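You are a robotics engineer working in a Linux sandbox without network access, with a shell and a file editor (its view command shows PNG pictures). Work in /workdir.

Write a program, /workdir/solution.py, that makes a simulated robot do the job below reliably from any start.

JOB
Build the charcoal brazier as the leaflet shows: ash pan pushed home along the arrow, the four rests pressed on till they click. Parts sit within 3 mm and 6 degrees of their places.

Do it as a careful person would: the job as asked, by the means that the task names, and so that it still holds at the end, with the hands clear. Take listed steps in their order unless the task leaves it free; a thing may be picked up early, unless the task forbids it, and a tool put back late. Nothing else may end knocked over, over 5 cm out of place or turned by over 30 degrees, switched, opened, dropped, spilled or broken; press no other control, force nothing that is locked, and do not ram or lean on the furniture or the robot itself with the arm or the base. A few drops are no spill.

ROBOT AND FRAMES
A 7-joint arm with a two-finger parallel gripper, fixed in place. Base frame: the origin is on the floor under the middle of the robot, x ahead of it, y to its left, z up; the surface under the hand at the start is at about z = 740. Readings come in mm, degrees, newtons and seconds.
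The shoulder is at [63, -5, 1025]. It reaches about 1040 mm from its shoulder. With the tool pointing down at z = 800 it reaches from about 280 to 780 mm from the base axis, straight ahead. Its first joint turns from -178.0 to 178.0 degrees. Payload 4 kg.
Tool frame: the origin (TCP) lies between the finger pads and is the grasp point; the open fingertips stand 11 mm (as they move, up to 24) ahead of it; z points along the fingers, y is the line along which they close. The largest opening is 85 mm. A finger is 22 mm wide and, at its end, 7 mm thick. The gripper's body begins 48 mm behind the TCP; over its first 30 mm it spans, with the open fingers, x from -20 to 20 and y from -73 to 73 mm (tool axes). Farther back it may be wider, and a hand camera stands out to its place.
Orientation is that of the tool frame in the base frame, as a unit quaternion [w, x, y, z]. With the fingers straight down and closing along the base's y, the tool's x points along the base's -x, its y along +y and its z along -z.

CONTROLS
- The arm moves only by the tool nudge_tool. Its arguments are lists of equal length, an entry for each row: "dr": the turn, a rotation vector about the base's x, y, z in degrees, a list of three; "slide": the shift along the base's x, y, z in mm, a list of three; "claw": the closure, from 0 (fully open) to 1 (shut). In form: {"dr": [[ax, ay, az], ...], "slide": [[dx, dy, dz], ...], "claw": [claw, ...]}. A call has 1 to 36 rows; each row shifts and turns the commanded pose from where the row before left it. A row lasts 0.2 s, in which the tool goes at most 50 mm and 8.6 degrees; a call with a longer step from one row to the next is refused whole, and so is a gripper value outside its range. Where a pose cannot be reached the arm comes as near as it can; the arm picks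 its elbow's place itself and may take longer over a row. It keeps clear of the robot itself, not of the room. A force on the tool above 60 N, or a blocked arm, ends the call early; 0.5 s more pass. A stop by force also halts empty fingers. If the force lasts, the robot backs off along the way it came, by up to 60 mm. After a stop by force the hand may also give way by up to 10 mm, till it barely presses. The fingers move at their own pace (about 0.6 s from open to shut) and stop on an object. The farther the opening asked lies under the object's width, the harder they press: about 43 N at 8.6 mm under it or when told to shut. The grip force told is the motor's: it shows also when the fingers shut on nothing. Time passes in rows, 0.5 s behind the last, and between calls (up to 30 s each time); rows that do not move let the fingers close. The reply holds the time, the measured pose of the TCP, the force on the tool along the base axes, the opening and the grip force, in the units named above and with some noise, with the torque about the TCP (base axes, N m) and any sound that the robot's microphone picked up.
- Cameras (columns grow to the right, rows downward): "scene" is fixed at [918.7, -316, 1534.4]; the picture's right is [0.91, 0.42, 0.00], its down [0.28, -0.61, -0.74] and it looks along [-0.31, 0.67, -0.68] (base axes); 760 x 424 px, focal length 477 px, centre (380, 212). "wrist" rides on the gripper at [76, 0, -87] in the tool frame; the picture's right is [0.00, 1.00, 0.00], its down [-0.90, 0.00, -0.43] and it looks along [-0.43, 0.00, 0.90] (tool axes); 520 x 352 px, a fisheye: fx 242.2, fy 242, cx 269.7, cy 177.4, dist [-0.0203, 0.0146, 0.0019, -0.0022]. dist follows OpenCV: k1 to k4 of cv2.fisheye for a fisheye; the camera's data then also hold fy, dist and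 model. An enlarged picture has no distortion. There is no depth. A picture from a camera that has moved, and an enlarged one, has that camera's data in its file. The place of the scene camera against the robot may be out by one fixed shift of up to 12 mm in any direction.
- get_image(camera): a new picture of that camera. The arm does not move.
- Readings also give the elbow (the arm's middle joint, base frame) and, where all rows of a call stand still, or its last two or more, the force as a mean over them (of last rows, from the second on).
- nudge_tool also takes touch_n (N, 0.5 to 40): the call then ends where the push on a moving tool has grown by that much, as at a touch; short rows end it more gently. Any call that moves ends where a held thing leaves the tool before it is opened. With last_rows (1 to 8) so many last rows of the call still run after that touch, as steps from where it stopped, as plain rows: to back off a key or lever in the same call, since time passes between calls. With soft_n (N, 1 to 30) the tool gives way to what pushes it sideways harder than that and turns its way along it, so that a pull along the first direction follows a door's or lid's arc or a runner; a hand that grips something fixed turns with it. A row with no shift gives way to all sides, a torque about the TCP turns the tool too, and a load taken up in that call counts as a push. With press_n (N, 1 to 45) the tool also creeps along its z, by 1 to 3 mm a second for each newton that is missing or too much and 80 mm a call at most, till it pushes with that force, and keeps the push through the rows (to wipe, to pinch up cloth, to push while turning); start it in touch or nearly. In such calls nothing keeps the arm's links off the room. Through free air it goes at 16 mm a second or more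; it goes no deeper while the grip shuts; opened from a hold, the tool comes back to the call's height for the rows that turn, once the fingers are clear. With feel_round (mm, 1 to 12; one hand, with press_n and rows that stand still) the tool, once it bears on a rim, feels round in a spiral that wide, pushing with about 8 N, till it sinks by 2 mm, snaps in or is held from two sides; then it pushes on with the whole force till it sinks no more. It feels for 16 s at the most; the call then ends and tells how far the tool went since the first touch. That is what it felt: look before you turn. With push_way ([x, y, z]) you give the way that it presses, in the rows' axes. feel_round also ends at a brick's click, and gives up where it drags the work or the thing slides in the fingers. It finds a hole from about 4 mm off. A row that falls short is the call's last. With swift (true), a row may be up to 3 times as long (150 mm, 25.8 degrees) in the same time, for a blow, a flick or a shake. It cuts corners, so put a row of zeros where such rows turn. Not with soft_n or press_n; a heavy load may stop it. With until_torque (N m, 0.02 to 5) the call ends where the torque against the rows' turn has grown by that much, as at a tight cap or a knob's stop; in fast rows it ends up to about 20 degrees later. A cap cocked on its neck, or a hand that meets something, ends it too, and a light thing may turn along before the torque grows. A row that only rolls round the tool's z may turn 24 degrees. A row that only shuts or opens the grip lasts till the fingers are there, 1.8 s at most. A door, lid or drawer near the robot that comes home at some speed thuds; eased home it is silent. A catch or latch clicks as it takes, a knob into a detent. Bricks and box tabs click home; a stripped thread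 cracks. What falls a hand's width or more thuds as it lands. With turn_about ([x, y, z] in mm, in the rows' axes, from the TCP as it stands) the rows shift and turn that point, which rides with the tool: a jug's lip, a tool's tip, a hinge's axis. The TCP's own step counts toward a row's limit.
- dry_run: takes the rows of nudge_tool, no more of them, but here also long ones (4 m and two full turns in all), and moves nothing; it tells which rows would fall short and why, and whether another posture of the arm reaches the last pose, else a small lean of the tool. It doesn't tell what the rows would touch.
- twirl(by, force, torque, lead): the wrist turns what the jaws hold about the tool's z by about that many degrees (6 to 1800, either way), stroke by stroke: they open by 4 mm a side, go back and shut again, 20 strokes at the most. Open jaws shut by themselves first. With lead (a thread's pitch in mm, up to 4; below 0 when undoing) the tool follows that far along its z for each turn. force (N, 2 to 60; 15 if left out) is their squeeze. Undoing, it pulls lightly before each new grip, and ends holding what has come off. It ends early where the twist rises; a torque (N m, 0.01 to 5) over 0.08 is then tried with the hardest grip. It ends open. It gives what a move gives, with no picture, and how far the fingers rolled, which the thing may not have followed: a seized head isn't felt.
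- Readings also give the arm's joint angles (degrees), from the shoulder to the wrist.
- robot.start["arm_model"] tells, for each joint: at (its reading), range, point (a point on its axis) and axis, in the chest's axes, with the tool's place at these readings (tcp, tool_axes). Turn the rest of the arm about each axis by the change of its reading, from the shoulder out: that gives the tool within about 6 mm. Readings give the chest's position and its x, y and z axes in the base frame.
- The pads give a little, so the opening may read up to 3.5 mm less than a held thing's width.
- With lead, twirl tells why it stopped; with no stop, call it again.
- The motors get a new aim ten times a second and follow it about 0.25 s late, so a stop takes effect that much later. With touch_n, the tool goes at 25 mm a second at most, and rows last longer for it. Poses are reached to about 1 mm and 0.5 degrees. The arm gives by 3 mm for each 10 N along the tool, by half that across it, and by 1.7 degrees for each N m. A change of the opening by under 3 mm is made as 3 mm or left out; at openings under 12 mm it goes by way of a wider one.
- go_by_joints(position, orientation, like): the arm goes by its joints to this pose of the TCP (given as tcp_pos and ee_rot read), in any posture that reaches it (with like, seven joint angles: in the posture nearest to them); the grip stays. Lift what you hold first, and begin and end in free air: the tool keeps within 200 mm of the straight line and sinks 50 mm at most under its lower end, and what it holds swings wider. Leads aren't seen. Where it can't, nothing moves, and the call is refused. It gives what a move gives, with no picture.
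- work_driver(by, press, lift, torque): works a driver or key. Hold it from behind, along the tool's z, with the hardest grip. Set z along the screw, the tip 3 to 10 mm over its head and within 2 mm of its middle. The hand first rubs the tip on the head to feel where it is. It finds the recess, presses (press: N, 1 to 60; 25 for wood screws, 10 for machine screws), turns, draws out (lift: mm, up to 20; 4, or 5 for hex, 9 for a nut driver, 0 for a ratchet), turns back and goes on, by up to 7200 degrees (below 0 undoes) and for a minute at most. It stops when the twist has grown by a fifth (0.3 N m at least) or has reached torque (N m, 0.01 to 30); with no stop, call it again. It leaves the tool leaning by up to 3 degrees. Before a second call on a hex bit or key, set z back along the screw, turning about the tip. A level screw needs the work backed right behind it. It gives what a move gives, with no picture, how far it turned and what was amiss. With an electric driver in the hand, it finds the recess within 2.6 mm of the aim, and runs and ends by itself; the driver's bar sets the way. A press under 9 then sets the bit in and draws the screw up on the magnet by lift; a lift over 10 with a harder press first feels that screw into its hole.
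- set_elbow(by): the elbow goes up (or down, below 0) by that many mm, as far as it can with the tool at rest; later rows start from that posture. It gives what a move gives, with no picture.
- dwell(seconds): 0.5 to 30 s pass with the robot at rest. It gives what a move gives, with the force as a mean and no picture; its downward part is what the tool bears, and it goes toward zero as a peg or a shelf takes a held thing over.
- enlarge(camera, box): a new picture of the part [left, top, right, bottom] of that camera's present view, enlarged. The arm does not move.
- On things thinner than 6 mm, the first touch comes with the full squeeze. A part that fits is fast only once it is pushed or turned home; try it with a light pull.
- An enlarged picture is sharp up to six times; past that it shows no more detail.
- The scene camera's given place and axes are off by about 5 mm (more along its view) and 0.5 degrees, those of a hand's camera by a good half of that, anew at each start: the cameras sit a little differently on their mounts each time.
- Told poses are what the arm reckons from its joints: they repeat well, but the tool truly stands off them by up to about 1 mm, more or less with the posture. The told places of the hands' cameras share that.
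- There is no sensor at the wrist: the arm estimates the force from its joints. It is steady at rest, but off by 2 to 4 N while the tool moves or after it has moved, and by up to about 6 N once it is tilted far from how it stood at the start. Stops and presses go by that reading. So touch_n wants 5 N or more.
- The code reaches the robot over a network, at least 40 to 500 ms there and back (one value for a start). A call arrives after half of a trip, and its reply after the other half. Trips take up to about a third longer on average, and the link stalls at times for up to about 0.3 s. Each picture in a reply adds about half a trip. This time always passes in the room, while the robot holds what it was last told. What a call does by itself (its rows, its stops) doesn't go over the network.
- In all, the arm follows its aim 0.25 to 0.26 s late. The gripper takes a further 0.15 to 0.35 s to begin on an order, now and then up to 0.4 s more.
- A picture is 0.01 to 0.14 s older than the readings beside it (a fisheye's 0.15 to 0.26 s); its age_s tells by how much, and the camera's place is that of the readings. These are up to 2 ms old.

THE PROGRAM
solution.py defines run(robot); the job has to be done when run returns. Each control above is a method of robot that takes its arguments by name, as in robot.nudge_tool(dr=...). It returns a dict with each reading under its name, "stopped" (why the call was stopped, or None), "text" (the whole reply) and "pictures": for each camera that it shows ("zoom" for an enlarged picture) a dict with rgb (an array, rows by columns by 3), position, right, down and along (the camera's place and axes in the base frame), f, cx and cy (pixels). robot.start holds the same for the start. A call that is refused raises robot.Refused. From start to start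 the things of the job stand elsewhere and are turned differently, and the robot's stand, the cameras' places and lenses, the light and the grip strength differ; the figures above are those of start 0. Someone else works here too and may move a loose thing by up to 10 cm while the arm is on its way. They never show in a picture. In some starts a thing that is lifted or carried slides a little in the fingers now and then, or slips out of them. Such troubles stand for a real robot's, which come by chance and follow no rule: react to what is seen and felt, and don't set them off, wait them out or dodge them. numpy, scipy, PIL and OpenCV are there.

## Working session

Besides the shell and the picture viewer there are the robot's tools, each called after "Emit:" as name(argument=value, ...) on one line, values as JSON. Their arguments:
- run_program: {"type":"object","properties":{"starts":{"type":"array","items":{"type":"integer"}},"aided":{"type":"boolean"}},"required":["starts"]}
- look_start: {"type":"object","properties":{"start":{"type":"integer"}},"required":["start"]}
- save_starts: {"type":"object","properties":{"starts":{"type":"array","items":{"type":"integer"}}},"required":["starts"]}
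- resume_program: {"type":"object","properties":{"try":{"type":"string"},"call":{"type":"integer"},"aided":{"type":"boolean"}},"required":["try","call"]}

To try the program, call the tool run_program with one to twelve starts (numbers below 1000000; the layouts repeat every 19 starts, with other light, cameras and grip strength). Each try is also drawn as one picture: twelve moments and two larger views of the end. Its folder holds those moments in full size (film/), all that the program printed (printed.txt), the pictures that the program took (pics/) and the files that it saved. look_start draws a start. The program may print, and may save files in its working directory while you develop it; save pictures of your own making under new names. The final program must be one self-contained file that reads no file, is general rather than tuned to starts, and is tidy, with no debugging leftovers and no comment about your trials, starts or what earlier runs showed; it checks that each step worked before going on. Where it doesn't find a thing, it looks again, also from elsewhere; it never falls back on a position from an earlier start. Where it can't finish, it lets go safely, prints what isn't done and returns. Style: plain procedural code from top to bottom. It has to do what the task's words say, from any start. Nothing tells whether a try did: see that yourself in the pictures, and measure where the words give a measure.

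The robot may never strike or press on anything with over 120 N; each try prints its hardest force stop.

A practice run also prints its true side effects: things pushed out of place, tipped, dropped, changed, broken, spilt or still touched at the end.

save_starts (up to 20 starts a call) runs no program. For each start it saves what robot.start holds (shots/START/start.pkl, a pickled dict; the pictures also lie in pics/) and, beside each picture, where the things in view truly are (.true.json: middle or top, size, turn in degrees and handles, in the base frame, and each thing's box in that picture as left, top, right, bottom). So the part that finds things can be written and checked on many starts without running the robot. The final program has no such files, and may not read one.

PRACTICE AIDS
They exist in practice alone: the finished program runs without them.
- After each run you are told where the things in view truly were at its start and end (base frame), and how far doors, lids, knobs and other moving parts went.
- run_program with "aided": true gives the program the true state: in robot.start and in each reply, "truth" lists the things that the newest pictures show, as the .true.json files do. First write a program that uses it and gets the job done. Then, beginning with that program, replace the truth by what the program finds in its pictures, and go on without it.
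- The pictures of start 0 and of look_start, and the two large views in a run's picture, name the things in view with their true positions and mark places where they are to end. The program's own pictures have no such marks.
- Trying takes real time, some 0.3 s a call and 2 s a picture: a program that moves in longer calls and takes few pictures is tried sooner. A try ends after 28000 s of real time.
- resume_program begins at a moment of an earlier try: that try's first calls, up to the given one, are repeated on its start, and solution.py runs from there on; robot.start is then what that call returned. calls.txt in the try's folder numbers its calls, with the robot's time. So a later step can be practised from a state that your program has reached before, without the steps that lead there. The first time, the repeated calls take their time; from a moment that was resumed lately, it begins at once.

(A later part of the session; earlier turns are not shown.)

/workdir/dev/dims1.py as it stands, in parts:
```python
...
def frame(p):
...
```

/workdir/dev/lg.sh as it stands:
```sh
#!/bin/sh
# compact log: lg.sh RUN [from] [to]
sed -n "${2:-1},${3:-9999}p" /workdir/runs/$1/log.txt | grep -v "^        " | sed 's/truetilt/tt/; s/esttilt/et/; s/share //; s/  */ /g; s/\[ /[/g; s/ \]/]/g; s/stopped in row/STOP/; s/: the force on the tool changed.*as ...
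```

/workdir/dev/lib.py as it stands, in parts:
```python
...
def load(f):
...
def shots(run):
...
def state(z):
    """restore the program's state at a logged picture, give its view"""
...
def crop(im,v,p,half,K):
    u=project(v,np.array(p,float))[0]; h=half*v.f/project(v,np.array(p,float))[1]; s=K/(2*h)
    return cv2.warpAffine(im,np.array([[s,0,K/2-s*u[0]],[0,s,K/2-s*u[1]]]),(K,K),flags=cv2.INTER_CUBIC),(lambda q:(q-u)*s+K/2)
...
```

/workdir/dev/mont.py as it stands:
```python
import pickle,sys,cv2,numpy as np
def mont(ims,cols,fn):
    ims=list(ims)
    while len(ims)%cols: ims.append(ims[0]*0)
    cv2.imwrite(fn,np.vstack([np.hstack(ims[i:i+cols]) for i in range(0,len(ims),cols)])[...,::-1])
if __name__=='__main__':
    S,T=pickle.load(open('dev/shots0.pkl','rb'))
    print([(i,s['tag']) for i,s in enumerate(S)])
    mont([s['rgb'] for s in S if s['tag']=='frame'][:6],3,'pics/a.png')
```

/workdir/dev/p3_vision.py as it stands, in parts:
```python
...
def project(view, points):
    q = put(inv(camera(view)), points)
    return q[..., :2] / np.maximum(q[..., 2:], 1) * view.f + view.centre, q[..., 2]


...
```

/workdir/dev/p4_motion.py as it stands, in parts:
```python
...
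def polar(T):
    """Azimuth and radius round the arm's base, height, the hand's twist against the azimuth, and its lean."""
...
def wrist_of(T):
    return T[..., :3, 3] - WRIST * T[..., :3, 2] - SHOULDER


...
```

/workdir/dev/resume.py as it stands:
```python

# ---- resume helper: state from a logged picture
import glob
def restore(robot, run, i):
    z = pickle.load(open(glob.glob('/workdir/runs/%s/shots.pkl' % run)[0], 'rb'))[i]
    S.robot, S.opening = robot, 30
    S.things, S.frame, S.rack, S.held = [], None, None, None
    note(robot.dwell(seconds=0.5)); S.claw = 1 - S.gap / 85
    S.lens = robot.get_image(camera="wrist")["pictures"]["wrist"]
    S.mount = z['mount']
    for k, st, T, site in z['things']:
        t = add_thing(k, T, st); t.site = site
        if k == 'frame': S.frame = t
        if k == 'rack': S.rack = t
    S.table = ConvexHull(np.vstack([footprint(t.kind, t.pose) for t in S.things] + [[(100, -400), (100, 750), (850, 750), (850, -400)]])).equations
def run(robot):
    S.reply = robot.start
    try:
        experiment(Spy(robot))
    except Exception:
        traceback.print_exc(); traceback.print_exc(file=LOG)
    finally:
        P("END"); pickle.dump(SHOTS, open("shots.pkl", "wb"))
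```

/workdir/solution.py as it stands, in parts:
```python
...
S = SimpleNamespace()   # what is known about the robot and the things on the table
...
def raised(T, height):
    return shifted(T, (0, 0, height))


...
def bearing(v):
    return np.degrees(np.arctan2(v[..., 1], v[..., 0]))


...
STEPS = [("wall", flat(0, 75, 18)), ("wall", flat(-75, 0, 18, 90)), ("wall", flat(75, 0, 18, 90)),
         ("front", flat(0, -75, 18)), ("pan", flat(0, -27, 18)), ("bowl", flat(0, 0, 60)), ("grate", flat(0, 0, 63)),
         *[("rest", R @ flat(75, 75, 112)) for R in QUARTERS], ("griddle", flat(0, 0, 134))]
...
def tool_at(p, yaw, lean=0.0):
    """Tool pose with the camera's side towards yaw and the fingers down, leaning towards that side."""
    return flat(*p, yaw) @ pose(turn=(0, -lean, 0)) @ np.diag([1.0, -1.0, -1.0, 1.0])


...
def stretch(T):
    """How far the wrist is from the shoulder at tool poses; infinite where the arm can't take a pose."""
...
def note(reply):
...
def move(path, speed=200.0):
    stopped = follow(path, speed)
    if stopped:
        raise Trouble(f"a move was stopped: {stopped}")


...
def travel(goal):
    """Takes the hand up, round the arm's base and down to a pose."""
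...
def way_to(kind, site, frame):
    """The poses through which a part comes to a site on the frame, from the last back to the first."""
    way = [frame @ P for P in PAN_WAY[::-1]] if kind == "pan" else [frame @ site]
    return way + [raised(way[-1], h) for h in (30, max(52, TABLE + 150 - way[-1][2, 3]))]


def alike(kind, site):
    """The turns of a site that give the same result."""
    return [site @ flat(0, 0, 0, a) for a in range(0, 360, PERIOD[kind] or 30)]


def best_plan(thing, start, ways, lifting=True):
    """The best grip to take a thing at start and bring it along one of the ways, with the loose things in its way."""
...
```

Emit:
resume_program(try="018_start39", call=390, aided=true)

```text
start 39: the program ran to its end; ended at 772 s after 133 calls; force stops 0; side effects: none; picture: runs/019_start39/film.png
truly, at the start (base frame, mm): brazier frame middle [500.0, 496.0, 803.0], turned 46.0 degrees; brazier front middle [165.0, 419.0, 793.0], turned -45.0 degrees; brazier wall middle [193.0, 448.0, 793.0], turned -45.0 degrees; brazier wall middle [224.0, 479.0, 793.0], turned -45.0 degrees; brazier wall middle [252.0, 507.0, 793.0], turned -45.0 degrees; ash pan middle [574.0, 278.0, 757.0], turned -27.0 degrees; fire bowl middle [443.0, 768.0, 775.0], turned -105.0 degrees; fire grate middle [363.0, 348.0, 756.0], turned 12.0 degrees; round griddle middle [782.0, 129.0, 760.0], turned -65.0 degrees; griddle rest middle [44.0, 633.0, 755.0], turned -123.0 degrees; griddle rest middle [201.0, 736.0, 755.0], turned 22.0 degrees; griddle rest middle [336.0, 570.0, 755.0], turned -48.0 degrees; griddle rest middle [558.0, 78.0, 755.0], turned -67.0 degrees
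truly, at the end (base frame, mm): brazier frame middle [469.0, 512.0, 803.0], turned 21.0 degrees; brazier front middle [496.0, 442.0, 803.0], turned -159.0 degrees; brazier wall middle [539.0, 539.0, 803.0], turned -68.0 degrees; ash pan middle [479.0, 487.0, 775.0], turned 21.0 degrees; fire bowl middle [469.0, 513.0, 836.0], turned -159.0 degrees; round griddle middle [751.0, 113.0, 760.0], turned -87.0 degrees; griddle rest middle [512.0, 609.0, 868.0], turned 14.0 degrees; griddle rest middle [426.0, 414.0, 869.0], turned -87.0 degrees; charcoal brazier leaflet middle [850.0, 492.0, 873.0], turned -41.0 degrees
plate top 2.7999999999999545 [-0.1, -1.1, 0.9]
centre gap 5.3 5.3 force 22.6 22.4 tilt 1 yaw -0.6 off [1.1 0.3 3.6]
y29 gap 6.1 6.1 force 23.1 22.6 tilt 2 yaw -11.2 off [-17.  -11.3   3.3]
y22 gap 7.2 7.2 force 24.0 23.6 tilt 4 yaw -1.7 off [-3.2 -1.5 -7.4]
y14 gap 6.8 6.5 force 23.6 24.0 tilt 2 yaw -3.8 off [-4.  -0.5 -2.7]
centre12 gap 5.7 5.7 force 22.5 22.4 tilt 1 yaw -0.2 off [ 0.5 -0.2  2.3]
centre24 gap 5.7 5.7 force 23.2 22.9 tilt 1 yaw -0.7 off [0.  0.2 0.9]
```

```bash
cd /workdir
for r in 39 41 43 44 45; do echo == $r; dev/lg.sh 018_start$r | grep -A7 "grasp \(bowl\|pan\|frame\) True" | grep "grasp\|gauge\|shift\|spot" | cut -c1-160; done
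```

```text
== 39
 67 grasp frame True gap 20.1 lean 0 j7 21
 78 spot frame True pic10 [0.87] err [0.3 0.4 -2.] yaw -0.3 tt 0 et 0.0
 233 grasp pan True gap 2.7 lean 8 j7 64
 235 gauge pic34 [0.96, 0.96] moved [0.6 -0.2 0.1 0.5 -0.5 0.1] err [0.2 0.4 -0.3] yaw -0.4 tt 1 et 1.0 TRUEoff [-0.1 -0.3 0.3]
 244 gauge pic36 [0.84, 0.84] moved [0.4 0.1 0.8 0.6 -0.2 -0.1] err [-0.2 0.3 -0.5] yaw -0.1 tt 0 et 0.1 TRUEoff [0.1 -0.1 0.8]
 251 gauge pic37 [0.86, 0.86] moved [-0.6 -0. 0.7 0.5 -0.3 -0.] err [-0.9 -0.6 -0.5] yaw -0.2 tt 0 et 0.1 TRUEoff [-0.3 0.8 0.7]
 293 grasp bowl True gap 44.1 lean 24 j7 34
 303 spot bowl True pic41 [0.81, 0.81] err [-0.8 -0.3 -0.] yaw -0.4 tt 0 et 0.0
 312 spot bowl True pic43 [0.7, 0.7] err [-0.3 -0.3 -0.] yaw -0.3 tt 0 et 0.0
 317 grasp bowl True gap 4.2 lean 24 j7 75
 320 gauge pic44 [0.84, 0.84] moved [0.5 0.7 0.4 1.4 -0.1 0.1] err [-0.1 -0.3 -1.2] yaw 0.0 tt 2 et 1.7 TRUEoff [1. -0.2 1.5]
 328 gauge pic46 [0.75, 0.75] moved [0.5 0.9 0. 1.9 -0. 0.3] err [0.7 -0.3 -1.3] yaw 0.5 tt 1 et 0.4 TRUEoff [1.1 -1.2 1.9]
== 41
 78 grasp frame True gap 19.9 lean 0 j7 -6
 92 spot frame True pic10 [0.87] err [-0.9 -0.5 -2.] yaw -0.3 tt 0 et 0.0
 109 grasp frame True gap 19.9 lean 0 j7 34
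 119 spot frame True pic13 [0.89] err [0.1 -0.7 -2.] yaw -0.7 tt 0 et 0.0
 324 grasp pan True gap 2.8 lean 8 j7 -38
 327 gauge pic37 [0.95, 0.95] moved [0.5 -0. -0.4 -0.7 -0.2 0.1] err [1.1 -0.1 0.6] yaw -0.2 tt 0 et 0.6 TRUEoff [-0.7 0.4 0.7]
 339 gauge pic39 [0.92, 0.93] moved [0.7 0. -0. -0.5 -0.2 0.] err [0.8 0.9 0.2] yaw -0.5 tt 0 et 0.3 TRUEoff [-0.5 -0.2 0.5]
 347 gauge pic40 [0.92, 0.92] moved [0.3 -0.1 -0.1 -0.7 0. 0.1] err [0.3 0.8 0.8] yaw -0.6 tt 0 et 0.1 TRUEoff [-0.6 0.2 1.1]
 398 grasp bowl True gap 44.1 lean 12 j7 -8
 408 spot bowl True pic44 [0.88, 0.88] err [-0.2 -0.7 -0.] yaw -0.1 tt 0 et 0.0
 422 spot bowl True pic46 [0.84, 0.84] err [0.3 -1.3 -0.] yaw -0.3 tt 0 et 0.0
 428 grasp bowl True gap 3.8 lean 24 j7 91
 432 gauge pic47 [0.84, 0.84] moved [-0.5 0.2 0.5 1.2 -0.3 0.4] err [0.2 -0.9 -1.] yaw -0.0 tt 1 et 1.4 TRUEoff [-0.1 -0.3 1.6]
 444 gauge pic49 [0.77, 0.77] moved [-0.3 0.2 0.9 1.2 -0.4 0.4] err [-0. -1.2 -0.6] yaw -0.7 tt 0 et 0.1 TRUEoff [0.1 -1.3 2.6]
== 43
 211 grasp pan True gap 2.7 lean 8 j7 121
 214 gauge pic31 [0.84, 0.82] moved [2. 0.1 3.4 -0.2 -0.2 -0.4] err [0.7 2.9 -3.5] yaw 0.3 tt 1 et 0.8 TRUEoff [-0.8 0.1 -0.2]
 224 gauge pic33 [0.85, 0.86] moved [1. 0.1 -0.5 -0.5 -0.3 -0.1] err [1.2 -0.1 0.5] yaw -0.1 tt 0 et 0.6 TRUEoff [-0.4 0.4 0.3]
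 231 gauge pic34 [0.97, 0.97] moved [0.4 -0. -0.4 -0.6 -0.1 -0.1] err [1.5 0.7 -0.3] yaw -0.0 tt 0 et 0.5 TRUEoff [-0.9 1.1 -0.4]
 274 grasp bowl True gap 44.1 lean 24 j7 -14
 282 spot bowl True pic38 [0.88, 0.88] err [0.4 1.3 -0.] yaw 0.3 tt 0 et 0.0
 292 spot bowl True pic40 [0.86, 0.85] err [-0.4 1.3 -0.] yaw 0.4 tt 0 et 0.0
 296 grasp bowl True gap 4.2 lean 36 j7 95
 299 gauge pic41 [0.81, 0.81] moved [-0.1 0.4 0.5 1.3 -0.1 0.3] err [0.1 1.5 -1.] yaw -0.3 tt 1 et 1.3 TRUEoff [-1.3 -0.8 0.7]
 308 gauge pic43 [0.76, 0.76] moved [-0.1 0.5 0.6 1.5 -0.2 0.3] err [0.3 1.2 -0.8] yaw -0.1 tt 0 et 0.3 TRUEoff [-0.3 0.4 2.]
== 44
 158 grasp frame True gap 20.0 lean 0 j7 -11
 170 spot frame True pic14 [0.93] err [0.3 -0.2 -2.] yaw 0.2 tt 0 et 0.0
 378 grasp pan True gap 2.9 lean 8 j7 81
 381 gauge pic38 [0.93, 0.91] moved [0.4 -0.3 -0.8 0.4 -0.1 0.1] err [-0.9 0.6 0.3] yaw -0.1 tt 0 et 0.8 TRUEoff [-0.8 0.1 -0.4]
 393 gauge pic40 [0.91, 0.92] moved [0.3 -0.2 -0.7 0.4 0.1 -0.] err [0.8 1. -0.3] yaw 0.3 tt 1 et 0.4 TRUEoff [-0.9 -0.4 -1.]
 402 gauge pic41 [0.95, 0.95] moved [-0.1 -0.1 -0.6 0.4 0.1 -0.] err [0.5 0.9 0.5] yaw 0.2 tt 0 et 0.3 TRUEoff [-1.1 -0.2 -0.1]
 449 grasp bowl True gap 4.0 lean 12 j7 -12
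 452 gauge pic45 [0.89, 0.89] moved [-0.6 -0.5 1.8 -1.3 0.1 -0.1] err [-0.7 0.3 -1.8] yaw -0.3 tt 1 et 1.3 TRUEoff [-0.1 1.3 2.]
 463 gauge pic47 [0.86, 0.86] moved [-0.8 -0.4 1.4 -1.6 0.2 -0.] err [-0.5 -0.4 -0.9] yaw -0.2 tt 0 et 0.3 TRUEoff [0.1 1. 3.2]
== 45
 69 grasp frame True gap 20.1 lean 0 j7 43
 79 spot frame True pic10 [0.92, 0.92] err [1.1 0.5 -2.] yaw 0.0 tt 0 et 0.0
 254 grasp pan True gap 2.8 lean 8 j7 -88
 257 gauge pic34 [0.6, 0.64] moved [-0.7 0.3 0.3 0.5 -0.3 0.1] err [0.1 0.6 -0.] yaw 0.1 tt 0 et 0.3 TRUEoff [-0.3 -0.2 0.5]
 270 gauge pic36 [0.7, 0.72] moved [-0.9 0.4 0.8 0.1 0. 0.] err [0. -1.6 -0.7] yaw 0.3 tt 1 et 0.7 TRUEoff [0.1 -0.9 0.1]
 278 gauge pic37 [0.72, 0.72] moved [-0.6 0.5 0.4 0.4 0. 0.2] err [0.1 -0.6 -1.] yaw 0.1 tt 0 et 0.0 TRUEoff [-0.6 -0.2 -0.3]
 322 grasp bowl True gap 4.0 lean 12 j7 30
 325 gauge pic41 [0.85, 0.85] moved [-0.2 0.3 1. 1. 0. 0.1] err [-0.2 0.2 -1.4] yaw -0.4 tt 2 et 1.4 TRUEoff [-0.1 -0.2 1.1]
 335 gauge pic43 [0.8, 0.79] moved [-0.2 0.4 0.8 1.3 0.1 0.1] err [-0.1 -0.1 -1.1] yaw 0.2 tt 0 et 0.3 TRUEoff [0. -0.7 1.8]
```

```bash
cd /workdir; export OMP_NUM_THREADS=1; dev/lg.sh 018_start45 | awk '$1>=340 && $1<=375'; cat > /tmp/a.py <<'E'
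exec(open('/workdir/dev/lib.py').read())
import re
for run in ('018_start45','018_start39','018_start41','018_start43','018_start44','016_start40'):
    Z=shots(run)
    s=sorted([(round(float(np.linalg.norm(wrist_of(z['tool'])))),i) for i,z in enumerate(Z)])[-6:]
    print(run,s)
Z=shots('018_start45')
for z in Z[45:50]:
    print(z['call'],z['tool'][:3,3],polar(z['tool']),np.linalg.norm(wrist_of(z['tool'])),wrist_of(z['tool']))
E
python /tmp/a.py; python - <<'E'
import pickle,numpy as np
s=pickle.load(open('/workdir/shots/0/start.pkl','rb'))
print(s['arm_model'])
E
```

```text
 341 feel short 2.6
 348 confirm frame True pic44 [0.9] err [0.6 0.3 -2.] yaw -0.1 tt 0 et 0.0
 348 sits True pic44 [0.87] off [-0.6 -0.7 -0.2 -0. -0. 0.1] | err [0.5 0.3 -1.2] yaw 0.0 tt 0 et 0.0
 348 install ======== grate #218
 354 confirm griddle True pic45 [0.8] err [0.9 0.8 -0.3] yaw -0.0 tt 0 et 0.0
 354 confirm grate True pic45 [0.97] err [0.1 0.9 0.] yaw 0.2 tt 0 et 0.0
 354 confirm rest True pic45 [0.84] err [0.3 0.1 -1.3] yaw -0.0 tt 0 et 0.0
 359 spot grate True pic46 [0.95, 0.96] err [0. 0.4 -0.] yaw 0.2 tt 0 et 0.0
 362 !! grasp #229 a pose was not reached
 362 recover #229
 362 install ======== grate #229
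 365 confirm griddle True pic47 [0.8] err [0.8 0.4 -0.3] yaw 0.2 tt 0 et 0.0
 365 confirm grate True pic47 [0.96] err [-0.1 0.8 -0.] yaw 0.2 tt 0 et 0.0
 365 confirm rest True pic47 [0.81] err [0.1 0.1 -1.3] yaw -0.0 tt 0 et 0.0
 369 spot grate True pic48 [0.94, 0.95] err [0.1 0.2 -0.] yaw 0.3 tt 0 et 0.0
 372 !! grasp #240 a pose was not reached
 372 recover #240
 372 install ======== grate #240
 375 confirm grate True pic49 [0.96] err [0.1 0.7 -0.] yaw 0.2 tt 0 et 0.0
 375 confirm rest True pic49 [0.8] err [0.3 0.1 -1.3] yaw -0.0 tt 0 et 0.0
018_start45 [(683, 36), (683, 39), (689, 2), (690, 3), (690, 4), (691, 1)]
018_start39 [(700, 78), (701, 39), (703, 54), (707, 23), (710, 35), (711, 24)]
018_start41 [(692, 17), (694, 42), (694, 46), (700, 44), (712, 78), (715, 84)]
018_start43 [(695, 40), (697, 5), (699, 7), (704, 36), (706, 10), (706, 11)]
018_start44 [(692, 5), (694, 8), (695, 7), (702, 43), (707, 17), (709, 18)]
016_start40 [(690, 3), (691, 1), (697, 22), (697, 36), (709, 21), (710, 20)]
222 [ 668.8 -178.1 1020.1] [ -16.31  634.32 1020.1   107.2   -13.2    -4.77] 647.4877894848546 [ 538.6  -204.73  295.36]
227 [ 680.  -181.4 1009. ] [ -16.31  645.99 1009.     98.14  -12.56   -5.54] 650.5612580220427 [ 549.29 -201.19  284.66]
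233 [ 694.9 -188.5  979.5] [-16.54 662.29 979.5   87.92 -12.23  -6.78] 648.7388137647744 [ 561.36 -201.98  254.83]
238 [ 699.6 -189.1  974.7] [-16.47 666.97 974.7   83.47 -11.89  -7.14] 650.2755987189979 [ 566.13 -199.42  250.18]
244 [ 705.1 -191.9  962.9] [-16.57 673.04 962.9   80.04 -11.77  -7.45] 650.073111365144 [ 570.99 -199.43  238.3 ]
{'at': [29.41, 12.2, -8.89, 80.14, 1.86, 87.78, 141.84], 'range': [[-175.0, 175.0], [-126.0, 126.0], [-175.0, 175.0], [2.0, 145.0], [-175.0, 175.0], [-117.0, 117.0], [-175.0, 175.0]], 'point': [[60.0, 0.0, -128.4], [62.6, -4.7, 0.0], [104.5, 11.6, 205.6], [139.3, 38.4, 411.5], [299.1, 172.1, 403.7], [382.2, 237.7, 399.6], [382.1, 237.9, 232.2]], 'axis': [[0.0, 0.0, 1.0], [-0.491, 0.8712, 0.0], [-0.1841, -0.1037, -0.9774], [-0.6166, 0.7866, 0.0326], [-0.7856, -0.6175, 0.0384], [-0.6179, 0.7862, 0.0003], [-0.0001, -0.0004, 1.0]], 'slides': [False, False, False, False, False, False, False], 'tcp': [382.1, 238.0, 90.1], 'tool_axes': [[-1.0, 0.0, -0.0001], [0.0, 1.0, 0.0004], [0.0001, 0.0004, -1.0]]}
```

View /workdir/runs/018_start45/film.png

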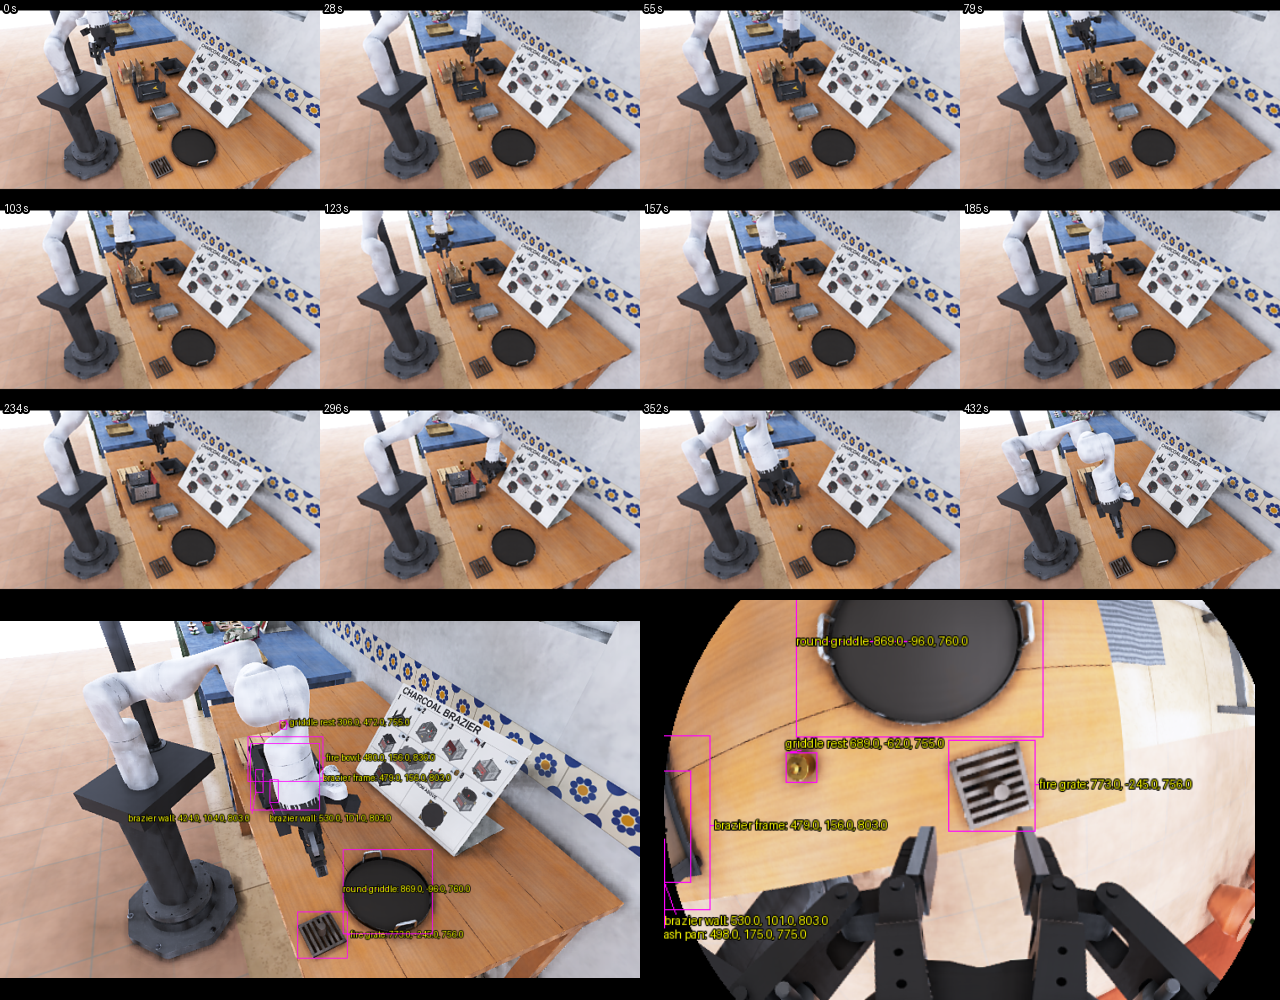

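```bash
cd /workdir; cat > dev/exp5.py <<'E'
def experiment(robot):
    restore(robot, '018_start45', 45)
    g = next(t for t in S.things if t.kind == 'grate')
    print(S.reply['joint angles'], S.reply['elbow'])
    ways = [way_to('grate', s, S.frame.pose) for s in alike('grate', STEPS[6][1])]
    plan = best_plan(g, g.pose, ways)
    goal = raised(g.pose @ plan.grip.pose, 50)
    print(polar(goal), stretch(goal), goal[:3, 3], plan.grip.lean)
    real = robot.r.nudge_tool
    class R2:
        Refused = robot.Refused; n = 0
        def __getattr__(s, name):
            def call(**k):
                r = getattr(robot, name)(**k)
                if name == 'nudge_tool': print(len(k['dr']), np.sum(k['slide'], 0), np.sum(k['dr'], 0), r['text'][:900])
                return r
            return call
    S.robot = R2()
    travel(goal)
E
cat dev/p[0-9]_*.py dev/wrap.py dev/resume.py dev/exp5.py > solution.py
```

```text
(no output)
```

Emit:
resume_program(try="018_start45", call=222, aided=true)

```text
start 45: the program ran to its end; ended at 358 s after 4 calls; force stops 0; side effects: none; picture: runs/020_start45/film.png
truly, at the start (base frame, mm): brazier frame middle [507.0, 187.0, 803.0], turned 131.0 degrees; brazier front middle [271.0, 243.0, 793.0], turned -45.0 degrees; brazier wall middle [299.0, 271.0, 793.0], turned -45.0 degrees; brazier wall middle [330.0, 302.0, 793.0], turned -45.0 degrees; brazier wall middle [358.0, 330.0, 793.0], turned -45.0 degrees; ash pan middle [660.0, 42.0, 757.0], turned -46.0 degrees; fire bowl middle [547.0, 457.0, 775.0], turned -44.0 degrees; fire grate middle [773.0, -245.0, 756.0], turned 50.0 degrees; round griddle middle [869.0, -96.0, 760.0], turned -52.0 degrees; griddle rest middle [395.0,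 479.0, 755.0], turned -150.0 degrees; griddle rest middle [361.0, 398.0, 755.0], turned 54.0 degrees; griddle rest middle [306.0, 472.0, 755.0], turned -26.0 degrees; griddle rest middle [689.0, -62.0, 755.0], turned 59.0 degrees
truly, at the end (base frame, mm): brazier frame middle [479.0, 156.0, 803.0], turned 133.0 degrees; brazier wall middle [530.0, 101.0, 803.0], turned -137.0 degrees; ash pan middle [498.0, 175.0, 775.0], turned 133.0 degrees; fire bowl middle [480.0, 156.0, 836.0], turned -47.0 degrees; fire grate middle [773.0, -245.0, 756.0], turned 50.0 degrees; round griddle middle [869.0, -96.0, 760.0], turned -52.0 degrees; griddle rest middle [395.0, 479.0, 755.0], turned -150.0 degrees; griddle rest middle [689.0, -62.0, 755.0], turned 59.0 degrees
[-175.3, -59.1, -90.1, 55.6, -77.5, 102.8, 142.1] [421.9, 41.0, 1234.9]
[-19.1 750.4 824.4   8.5   0.  -12. ] 694.4367583075353 [ 769.1 -245.7  824.4] 12
15 [ 100.1  -67.7 -105.3] [  12.9    2.6 -100. ] time_s: 356.9
tcp_pos: [675.0, -179.5, 1015.2]
ee_rot: [0.053, 0.723, 0.681, 0.108]
contact_force: [0.1, 1.3, 3.0]
ft_torque: [-0.42, 0.01, 0.15]
finger_gap: 23.9
gripper_force: 0.0
joint angles: [-175.3, -59.5, -90.7, 55.1, -77.2, 101.5, 137.3]
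elbow: [423.9, 41.7, 1233.0]
out of reach, approached as far as the arm can: row 2 (row 2: joint 1 at its end (1 is at the shoulder); short by 5.0 mm and 3.0 degrees)
joints allow a turn about the tool's z of: [310.0, -30.0]
chest position: [0.1, -0.2, 1024.8]
chest axes: [[1.0, 0.0, 0.0], [0.0, 1.0, 0.0], [0.0, 0.0, 1.0]]
18 [  94.1  -66.2 -190.8] [ 16.3   2.6 -95.2] time_s: 357.9
tcp_pos: [679.6, -182.0, 1009.4]
ee_rot: [0.051, 0.748, 0.653, 0.108]
contact_force: [-0.1, -1.7, 2.3]
ft_torque: [0.16, 0.08, 0.25]
finger_gap: 23.9
gripper_force: 0.1
joint angles: [-175.5, -60.9, -89.1, 54.7, -79.2, 101.9, 132.9]
elbow: [429.0, 41.1, 1224.0]
out of reach, approached as far as the arm can: row 2 (row 2: joint 1 at its end (1 is at the shoulder); short by 5.0 mm and 3.0 degrees)
joints allow a turn about the tool's z of: [300.0, -40.0]
chest position: [0.1, -0.2, 1024.8]
chest axes: [[1.0, 0.0, 0.0], [0.0, 1.0, 0.0], [0.0, 0.0, 1.0]]
```

```bash
cd /workdir; export OMP_NUM_THREADS=1
cat > /tmp/a.py <<'E'
import pickle,numpy as np
for run in ('013_start4','013_start8','016_start42'):
    Z=pickle.load(open('/workdir/runs/%s/shots.pkl'%run,'rb')); seen=[]
    for i,z in enumerate(Z):
        for a in z['truth']:
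            if 'rest' in a['name'] and a.get('tilt',0)>5:
                key=(tuple(np.round(np.array(a['centre'])/8)),)
                d=np.linalg.norm(np.array(a['centre'])-z['tool'][:3,3])
                if not any(np.linalg.norm(np.subtract(a['centre'],s))<6 for s in seen): seen.append(a['centre']); print(run,i,round(d),a)
E
python /tmp/a.py
```

```text
013_start4 144 282 {'name': 'griddle rest', 'centre': [442.0, 272.0, 753.0], 'size': [26.0, 26.0, 31.0], 'yaw': -126.0, 'tilt': 90, 'foot_top_z': [737.0, 768.0]}
016_start42 75 286 {'name': 'griddle rest', 'centre': [119.0, 680.0, 753.0], 'size': [26.0, 26.0, 31.0], 'yaw': 158.0, 'tilt': 90, 'foot_top_z': [737.0, 768.0]}
016_start42 77 16 {'name': 'griddle rest', 'centre': [120.0, 678.0, 783.0], 'size': [26.0, 26.0, 31.0], 'yaw': 151.0, 'tilt': 90, 'foot_top_z': [766.0, 799.0]}
016_start42 78 16 {'name': 'griddle rest', 'centre': [420.0, 449.0, 911.0], 'size': [26.0, 26.0, 31.0], 'yaw': 151.0, 'tilt': 89, 'foot_top_z': [894.0, 927.0]}
016_start42 79 17 {'name': 'griddle rest', 'centre': [403.0, 424.0, 910.0], 'size': [26.0, 26.0, 31.0], 'yaw': 151.0, 'tilt': 89, 'foot_top_z': [894.0, 927.0]}
016_start42 87 593 {'name': 'griddle rest', 'centre': [636.0, 302.0, 753.0], 'size': [26.0, 26.0, 31.0], 'yaw': 25.0, 'tilt': 90, 'foot_top_z': [737.0, 768.0]}
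016_start42 96 18 {'name': 'griddle rest', 'centre': [487.0, 315.0, 911.0], 'size': [26.0, 26.0, 31.0], 'yaw': 148.0, 'tilt': 90, 'foot_top_z': [895.0, 927.0]}
016_start42 97 18 {'name': 'griddle rest', 'centre': [471.0, 291.0, 911.0], 'size': [26.0, 26.0, 31.0], 'yaw': 147.0, 'tilt': 90, 'foot_top_z': [895.0, 927.0]}
016_start42 116 18 {'name': 'griddle rest', 'centre': [577.0, 315.0, 911.0], 'size': [26.0, 26.0, 31.0], 'yaw': 137.0, 'tilt': 92, 'foot_top_z': [894.0, 928.0]}
016_start42 123 270 {'name': 'griddle rest', 'centre': [347.0, 495.0, 753.0], 'size': [26.0, 26.0, 31.0], 'yaw': 161.0, 'tilt': 90, 'foot_top_z': [737.0, 768.0]}
```

```bash
cd /workdir; export OMP_NUM_THREADS=1; cat > /tmp/a.py <<'E'
exec(open('/workdir/dev/lib.py').read())
ims=[];L=[]
for run in ('013_start4','016_start42'):
    Z=shots(run)
    for i,z in enumerate(Z):
        for a in z['truth']:
            if 'rest' in a['name'] and a.get('tilt',0)>5 and a['centre'][2]<756:
                v=state(z); uv,d=project(v,np.array(a['centre']))
                if (uv>10).all() and (uv<510).all():
                    im=crop(v.rgb,v,a['centre'],45,160)[0]; cv2.putText(im,'%s %d d%d'%(run[-2:],i,d),(2,12),0,.4,(0,0,0)); ims.append(im); L.append((run,i,a['centre'],a['yaw']))
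print(len(ims)); pickle.dump(L,open('/workdir/dev/lying.pkl','wb'))
ims=ims[::max(1,len(ims)//27)][:27]; ims+=[ims[0]*0]*(-len(ims)%9)
cv2.imwrite('/tmp/a.png',np.vstack([np.hstack(ims[k:k+9]) for k in range(0,len(ims),9)])[...,::-1])
E
python /tmp/a.py
```

```text
recal 013_start4 [540.16 380.06] 0.9151696562767029 [ 74.98  -0.56 -88.5 ]
39
```

View /tmp/a.png

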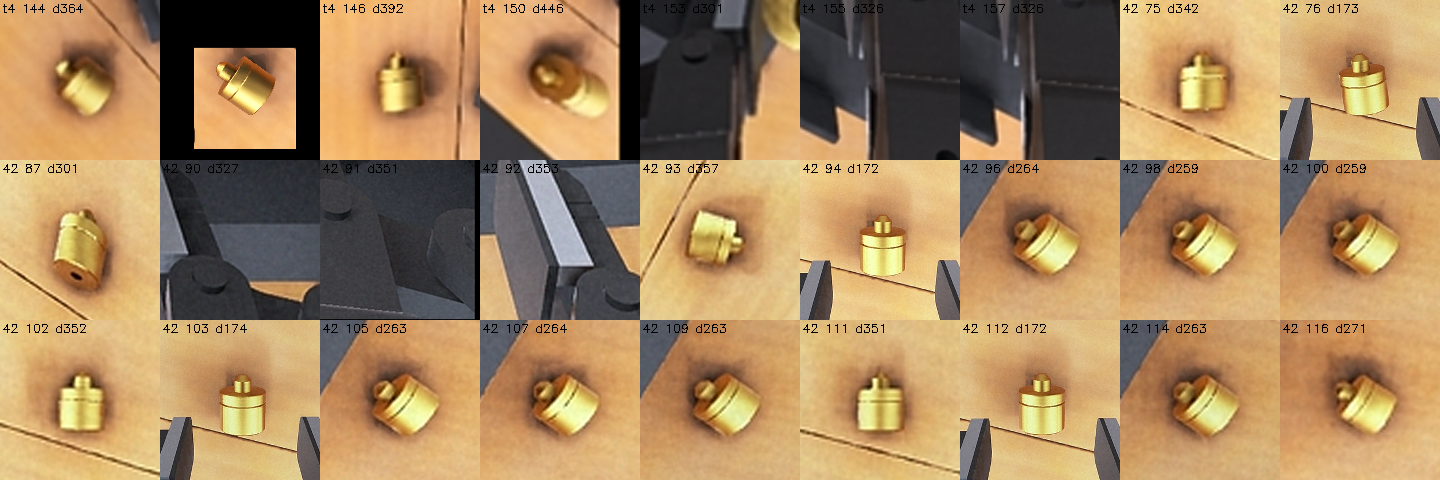

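```bash
cd /workdir; python - <<'E'
import pickle,glob
for f in sorted(glob.glob('/workdir/shots/*/start.pkl'),key=lambda f:int(f.split('/')[-2])):
    s=pickle.load(open(f,'rb')); print(f.split('/')[-2],s['joint angles'],s['tcp_pos'])
E
cat > dev/exp5.py <<'E'
def experiment(robot):
    restore(robot, '018_start45', 45)
    def show(r): print(r['text'][:700].replace('\n', ' | '))
    for T in (S.tool, tool_at((420, 0, 1100), 0)):
        move([T]); show(S.reply)
        az = bearing(wrist_of(S.tool)); j = S.reply['joint angles']
        try:
            r = robot.go_by_joints(position=S.reply['tcp_pos'], orientation=S.reply['ee_rot'], like=[az, 30, 0, 80, 0, 70, polar(S.tool)[3]]); show(r); note(r)
        except robot.Refused as e: print('refused', e)
E
cat dev/p[0-9]_*.py dev/wrap.py dev/resume.py dev/exp5.py > solution.py
```

```text
0 [29.4, 12.2, -8.9, 80.1, 1.9, 87.8, 141.8] [382.0, 238.0, 1115.1]
1 [-21.5, 23.5, -65.1, 82.2, 21.2, 87.6, 137.4] [435.1, 149.7, 1092.9]
2 [58.3, 15.6, -0.2, 80.2, 0.1, 84.3, 121.5] [281.8, 363.4, 1089.0]
3 [32.1, 17.3, -11.5, 90.0, 3.6, 73.0, 135.9] [379.2, 275.4, 1026.3]
4 [60.0, 16.9, -1.9, 86.3, 0.6, 76.8, 118.0] [263.6, 376.3, 1046.2]
5 [-2.8, 13.9, 32.3, 87.4, -7.6, 80.9, -144.7] [420.7, -185.6, 1072.3]
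6 [-42.2, 33.5, -81.5, 79.4, 33.2, 94.1, 145.1] [475.0, 23.5, 1096.0]
7 [27.4, 24.3, -15.8, 84.1, 6.7, 72.5, 136.1] [426.6, 286.7, 1005.7]
8 [54.6, 14.6, 3.9, 79.4, -1.0, 86.0, 129.3] [319.5, 331.0, 1100.4]
9 [-29.5, 13.8, 18.4, 79.2, -4.3, 87.7, -132.4] [362.9, -282.4, 1110.5]
10 [48.9, 14.8, -0.3, 84.0, 0.1, 81.2, 130.8] [332.7, 317.3, 1074.0]
11 [49.7, 15.5, -4.9, 91.0, 1.4, 73.6, 125.1] [304.5, 332.1, 1032.4]
12 [58.0, 16.0, 1.8, 76.6, -0.5, 87.4, 123.8] [294.8, 360.8, 1105.5]
13 [18.0, 25.6, 48.0, 84.5, -19.2, 78.4, -148.9] [505.8, -103.2, 1027.8]
14 [-25.9, 35.0, -53.2, 79.3, 27.9, 79.3, 152.7] [542.1, 37.0, 1007.4]
15 [40.6, 12.1, -3.9, 81.2, 0.8, 86.7, 135.5] [349.1, 277.6, 1109.0]
16 [33.0, 13.6, -6.5, 78.4, 1.6, 88.0, 140.7] [384.5, 253.5, 1113.7]
17 [-36.5, 22.9, -62.5, 87.2, 20.4, 82.3, 153.1] [457.1, 45.6, 1065.4]
18 [-11.6, 25.9, -48.9, 87.4, 19.9, 75.7, 140.6] [466.4, 155.4, 1021.0]
```

Emit:
resume_program(try="018_start45", call=222, aided=false)

```text
start 45: the program ran to its end; ended at 374 s after 6 calls; force stops 0; side effects: none; picture: runs/021_start45/film.png
truly, at the start (base frame, mm): brazier frame middle [507.0, 187.0, 803.0], turned 131.0 degrees; brazier front middle [271.0, 243.0, 793.0], turned -45.0 degrees; brazier wall middle [299.0, 271.0, 793.0], turned -45.0 degrees; brazier wall middle [330.0, 302.0, 793.0], turned -45.0 degrees; brazier wall middle [358.0, 330.0, 793.0], turned -45.0 degrees; ash pan middle [660.0, 42.0, 757.0], turned -46.0 degrees; fire bowl middle [547.0, 457.0, 775.0], turned -44.0 degrees; fire grate middle [773.0, -245.0, 756.0], turned 50.0 degrees; round griddle middle [869.0, -96.0, 760.0], turned -52.0 degrees; griddle rest middle [395.0, 479.0, 755.0], turned -150.0 degrees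; griddle rest middle [361.0, 398.0, 755.0], turned 54.0 degrees; griddle rest middle [306.0, 472.0, 755.0], turned -26.0 degrees; griddle rest middle [689.0, -62.0, 755.0], turned 59.0 degrees
truly, at the end (base frame, mm): brazier frame middle [479.0, 156.0, 803.0], turned 133.0 degrees; brazier wall middle [530.0, 101.0, 803.0], turned -137.0 degrees; brazier wall middle [428.0, 212.0, 803.0], turned -137.0 degrees; brazier wall middle [424.0, 104.0, 803.0], turned -47.0 degrees; ash pan middle [498.0, 175.0, 775.0], turned 133.0 degrees; fire bowl middle [480.0, 156.0, 836.0], turned -47.0 degrees; fire grate middle [773.0, -245.0, 756.0], turned 50.0 degrees; round griddle middle [869.0, -96.0, 760.0], turned -52.0 degrees; griddle rest middle [395.0, 479.0, 755.0], turned -150.0 degrees; griddle rest middle [361.0, 398.0, 755.0], turned 54.0 degrees; griddle rest middle [306.0, 472.0, 755.0], turned -26.0 degrees; griddle rest middle [689.0, -62.0, 755.0], turned 59.0 degrees
time_s: 356.6 | tcp_pos: [668.9, -178.0, 1020.4] | ee_rot: [0.051, 0.697, 0.707, 0.111] | contact_force: [-1.9, 1.3, 1.7] | mean force: [-1.93, 1.3, 1.69] | ft_torque: [-0.27, -0.28, -0.06] | finger_gap: 23.9 | gripper_force: 0.0 | joint angles: [-175.3, -59.1, -90.1, 55.6, -77.5, 102.8, 142.1] | elbow: [422.1, 41.1, 1234.9] | joints allow a turn about the tool's z of: [310.0, -30.0] | chest position: [0.1, -0.2, 1024.8] | chest axes: [[1.0, 0.0, 0.0], [0.0, 1.0, 0.0], [0.0, 0.0, 1.0]]
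time_s: 368.0 | tcp_pos: [669.2, -177.2, 1020.6] | ee_rot: [0.05, 0.697, 0.706, 0.112] | contact_force: [-1.4, 1.6, 1.1] | ft_torque: [-0.36, -0.3, 0.07] | finger_gap: 23.9 | gripper_force: 0.0 | joint angles: [-16.7, 38.8, 9.3, 57.1, -16.2, 74.8, 117.1] | elbow: [311.9, -81.0, 1351.9] | chest position: [0.1, -0.2, 1024.8] | chest axes: [[1.0, 0.0, 0.0], [0.0, 1.0, 0.0], [0.0, 0.0, 1.0]]
time_s: 371.4 | tcp_pos: [420.5, -0.1, 1100.1] | ee_rot: [0.0, 1.0, 0.003, 0.001] | contact_force: [-2.6, -1.3, 1.4] | ft_torque: [0.18, -0.5, 0.21] | finger_gap: 23.9 | gripper_force: 0.1 | joint angles: [19.9, 6.3, 23.0, 90.2, -2.4, 83.9, 3.5] | elbow: [106.8, 10.9, 1443.1] | joints allow a turn about the tool's z of: [180.0, -170.0] | chest position: [0.1, -0.2, 1024.8] | chest axes: [[1.0, 0.0, 0.0], [0.0, 1.0, 0.0], [0.0, 0.0, 1.0]]
time_s: 374.4 | tcp_pos: [421.0, -0.4, 1100.1] | ee_rot: [0.0, 1.0, 0.003, 0.0] | contact_force: [0.0, -1.1, 1.3] | ft_torque: [-0.14, -0.1, 0.07] | finger_gap: 23.9 | gripper_force: 0.0 | joint angles: [-18.2, 7.6, -20.8, 88.9, 2.7, 84.0, -2.4] | elbow: [108.9, -22.1, 1441.9] | chest position: [0.1, -0.2, 1024.8] | chest axes: [[1.0, 0.0, 0.0], [0.0, 1.0, 0.0], [0.0, 0.0, 1.0]]
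```

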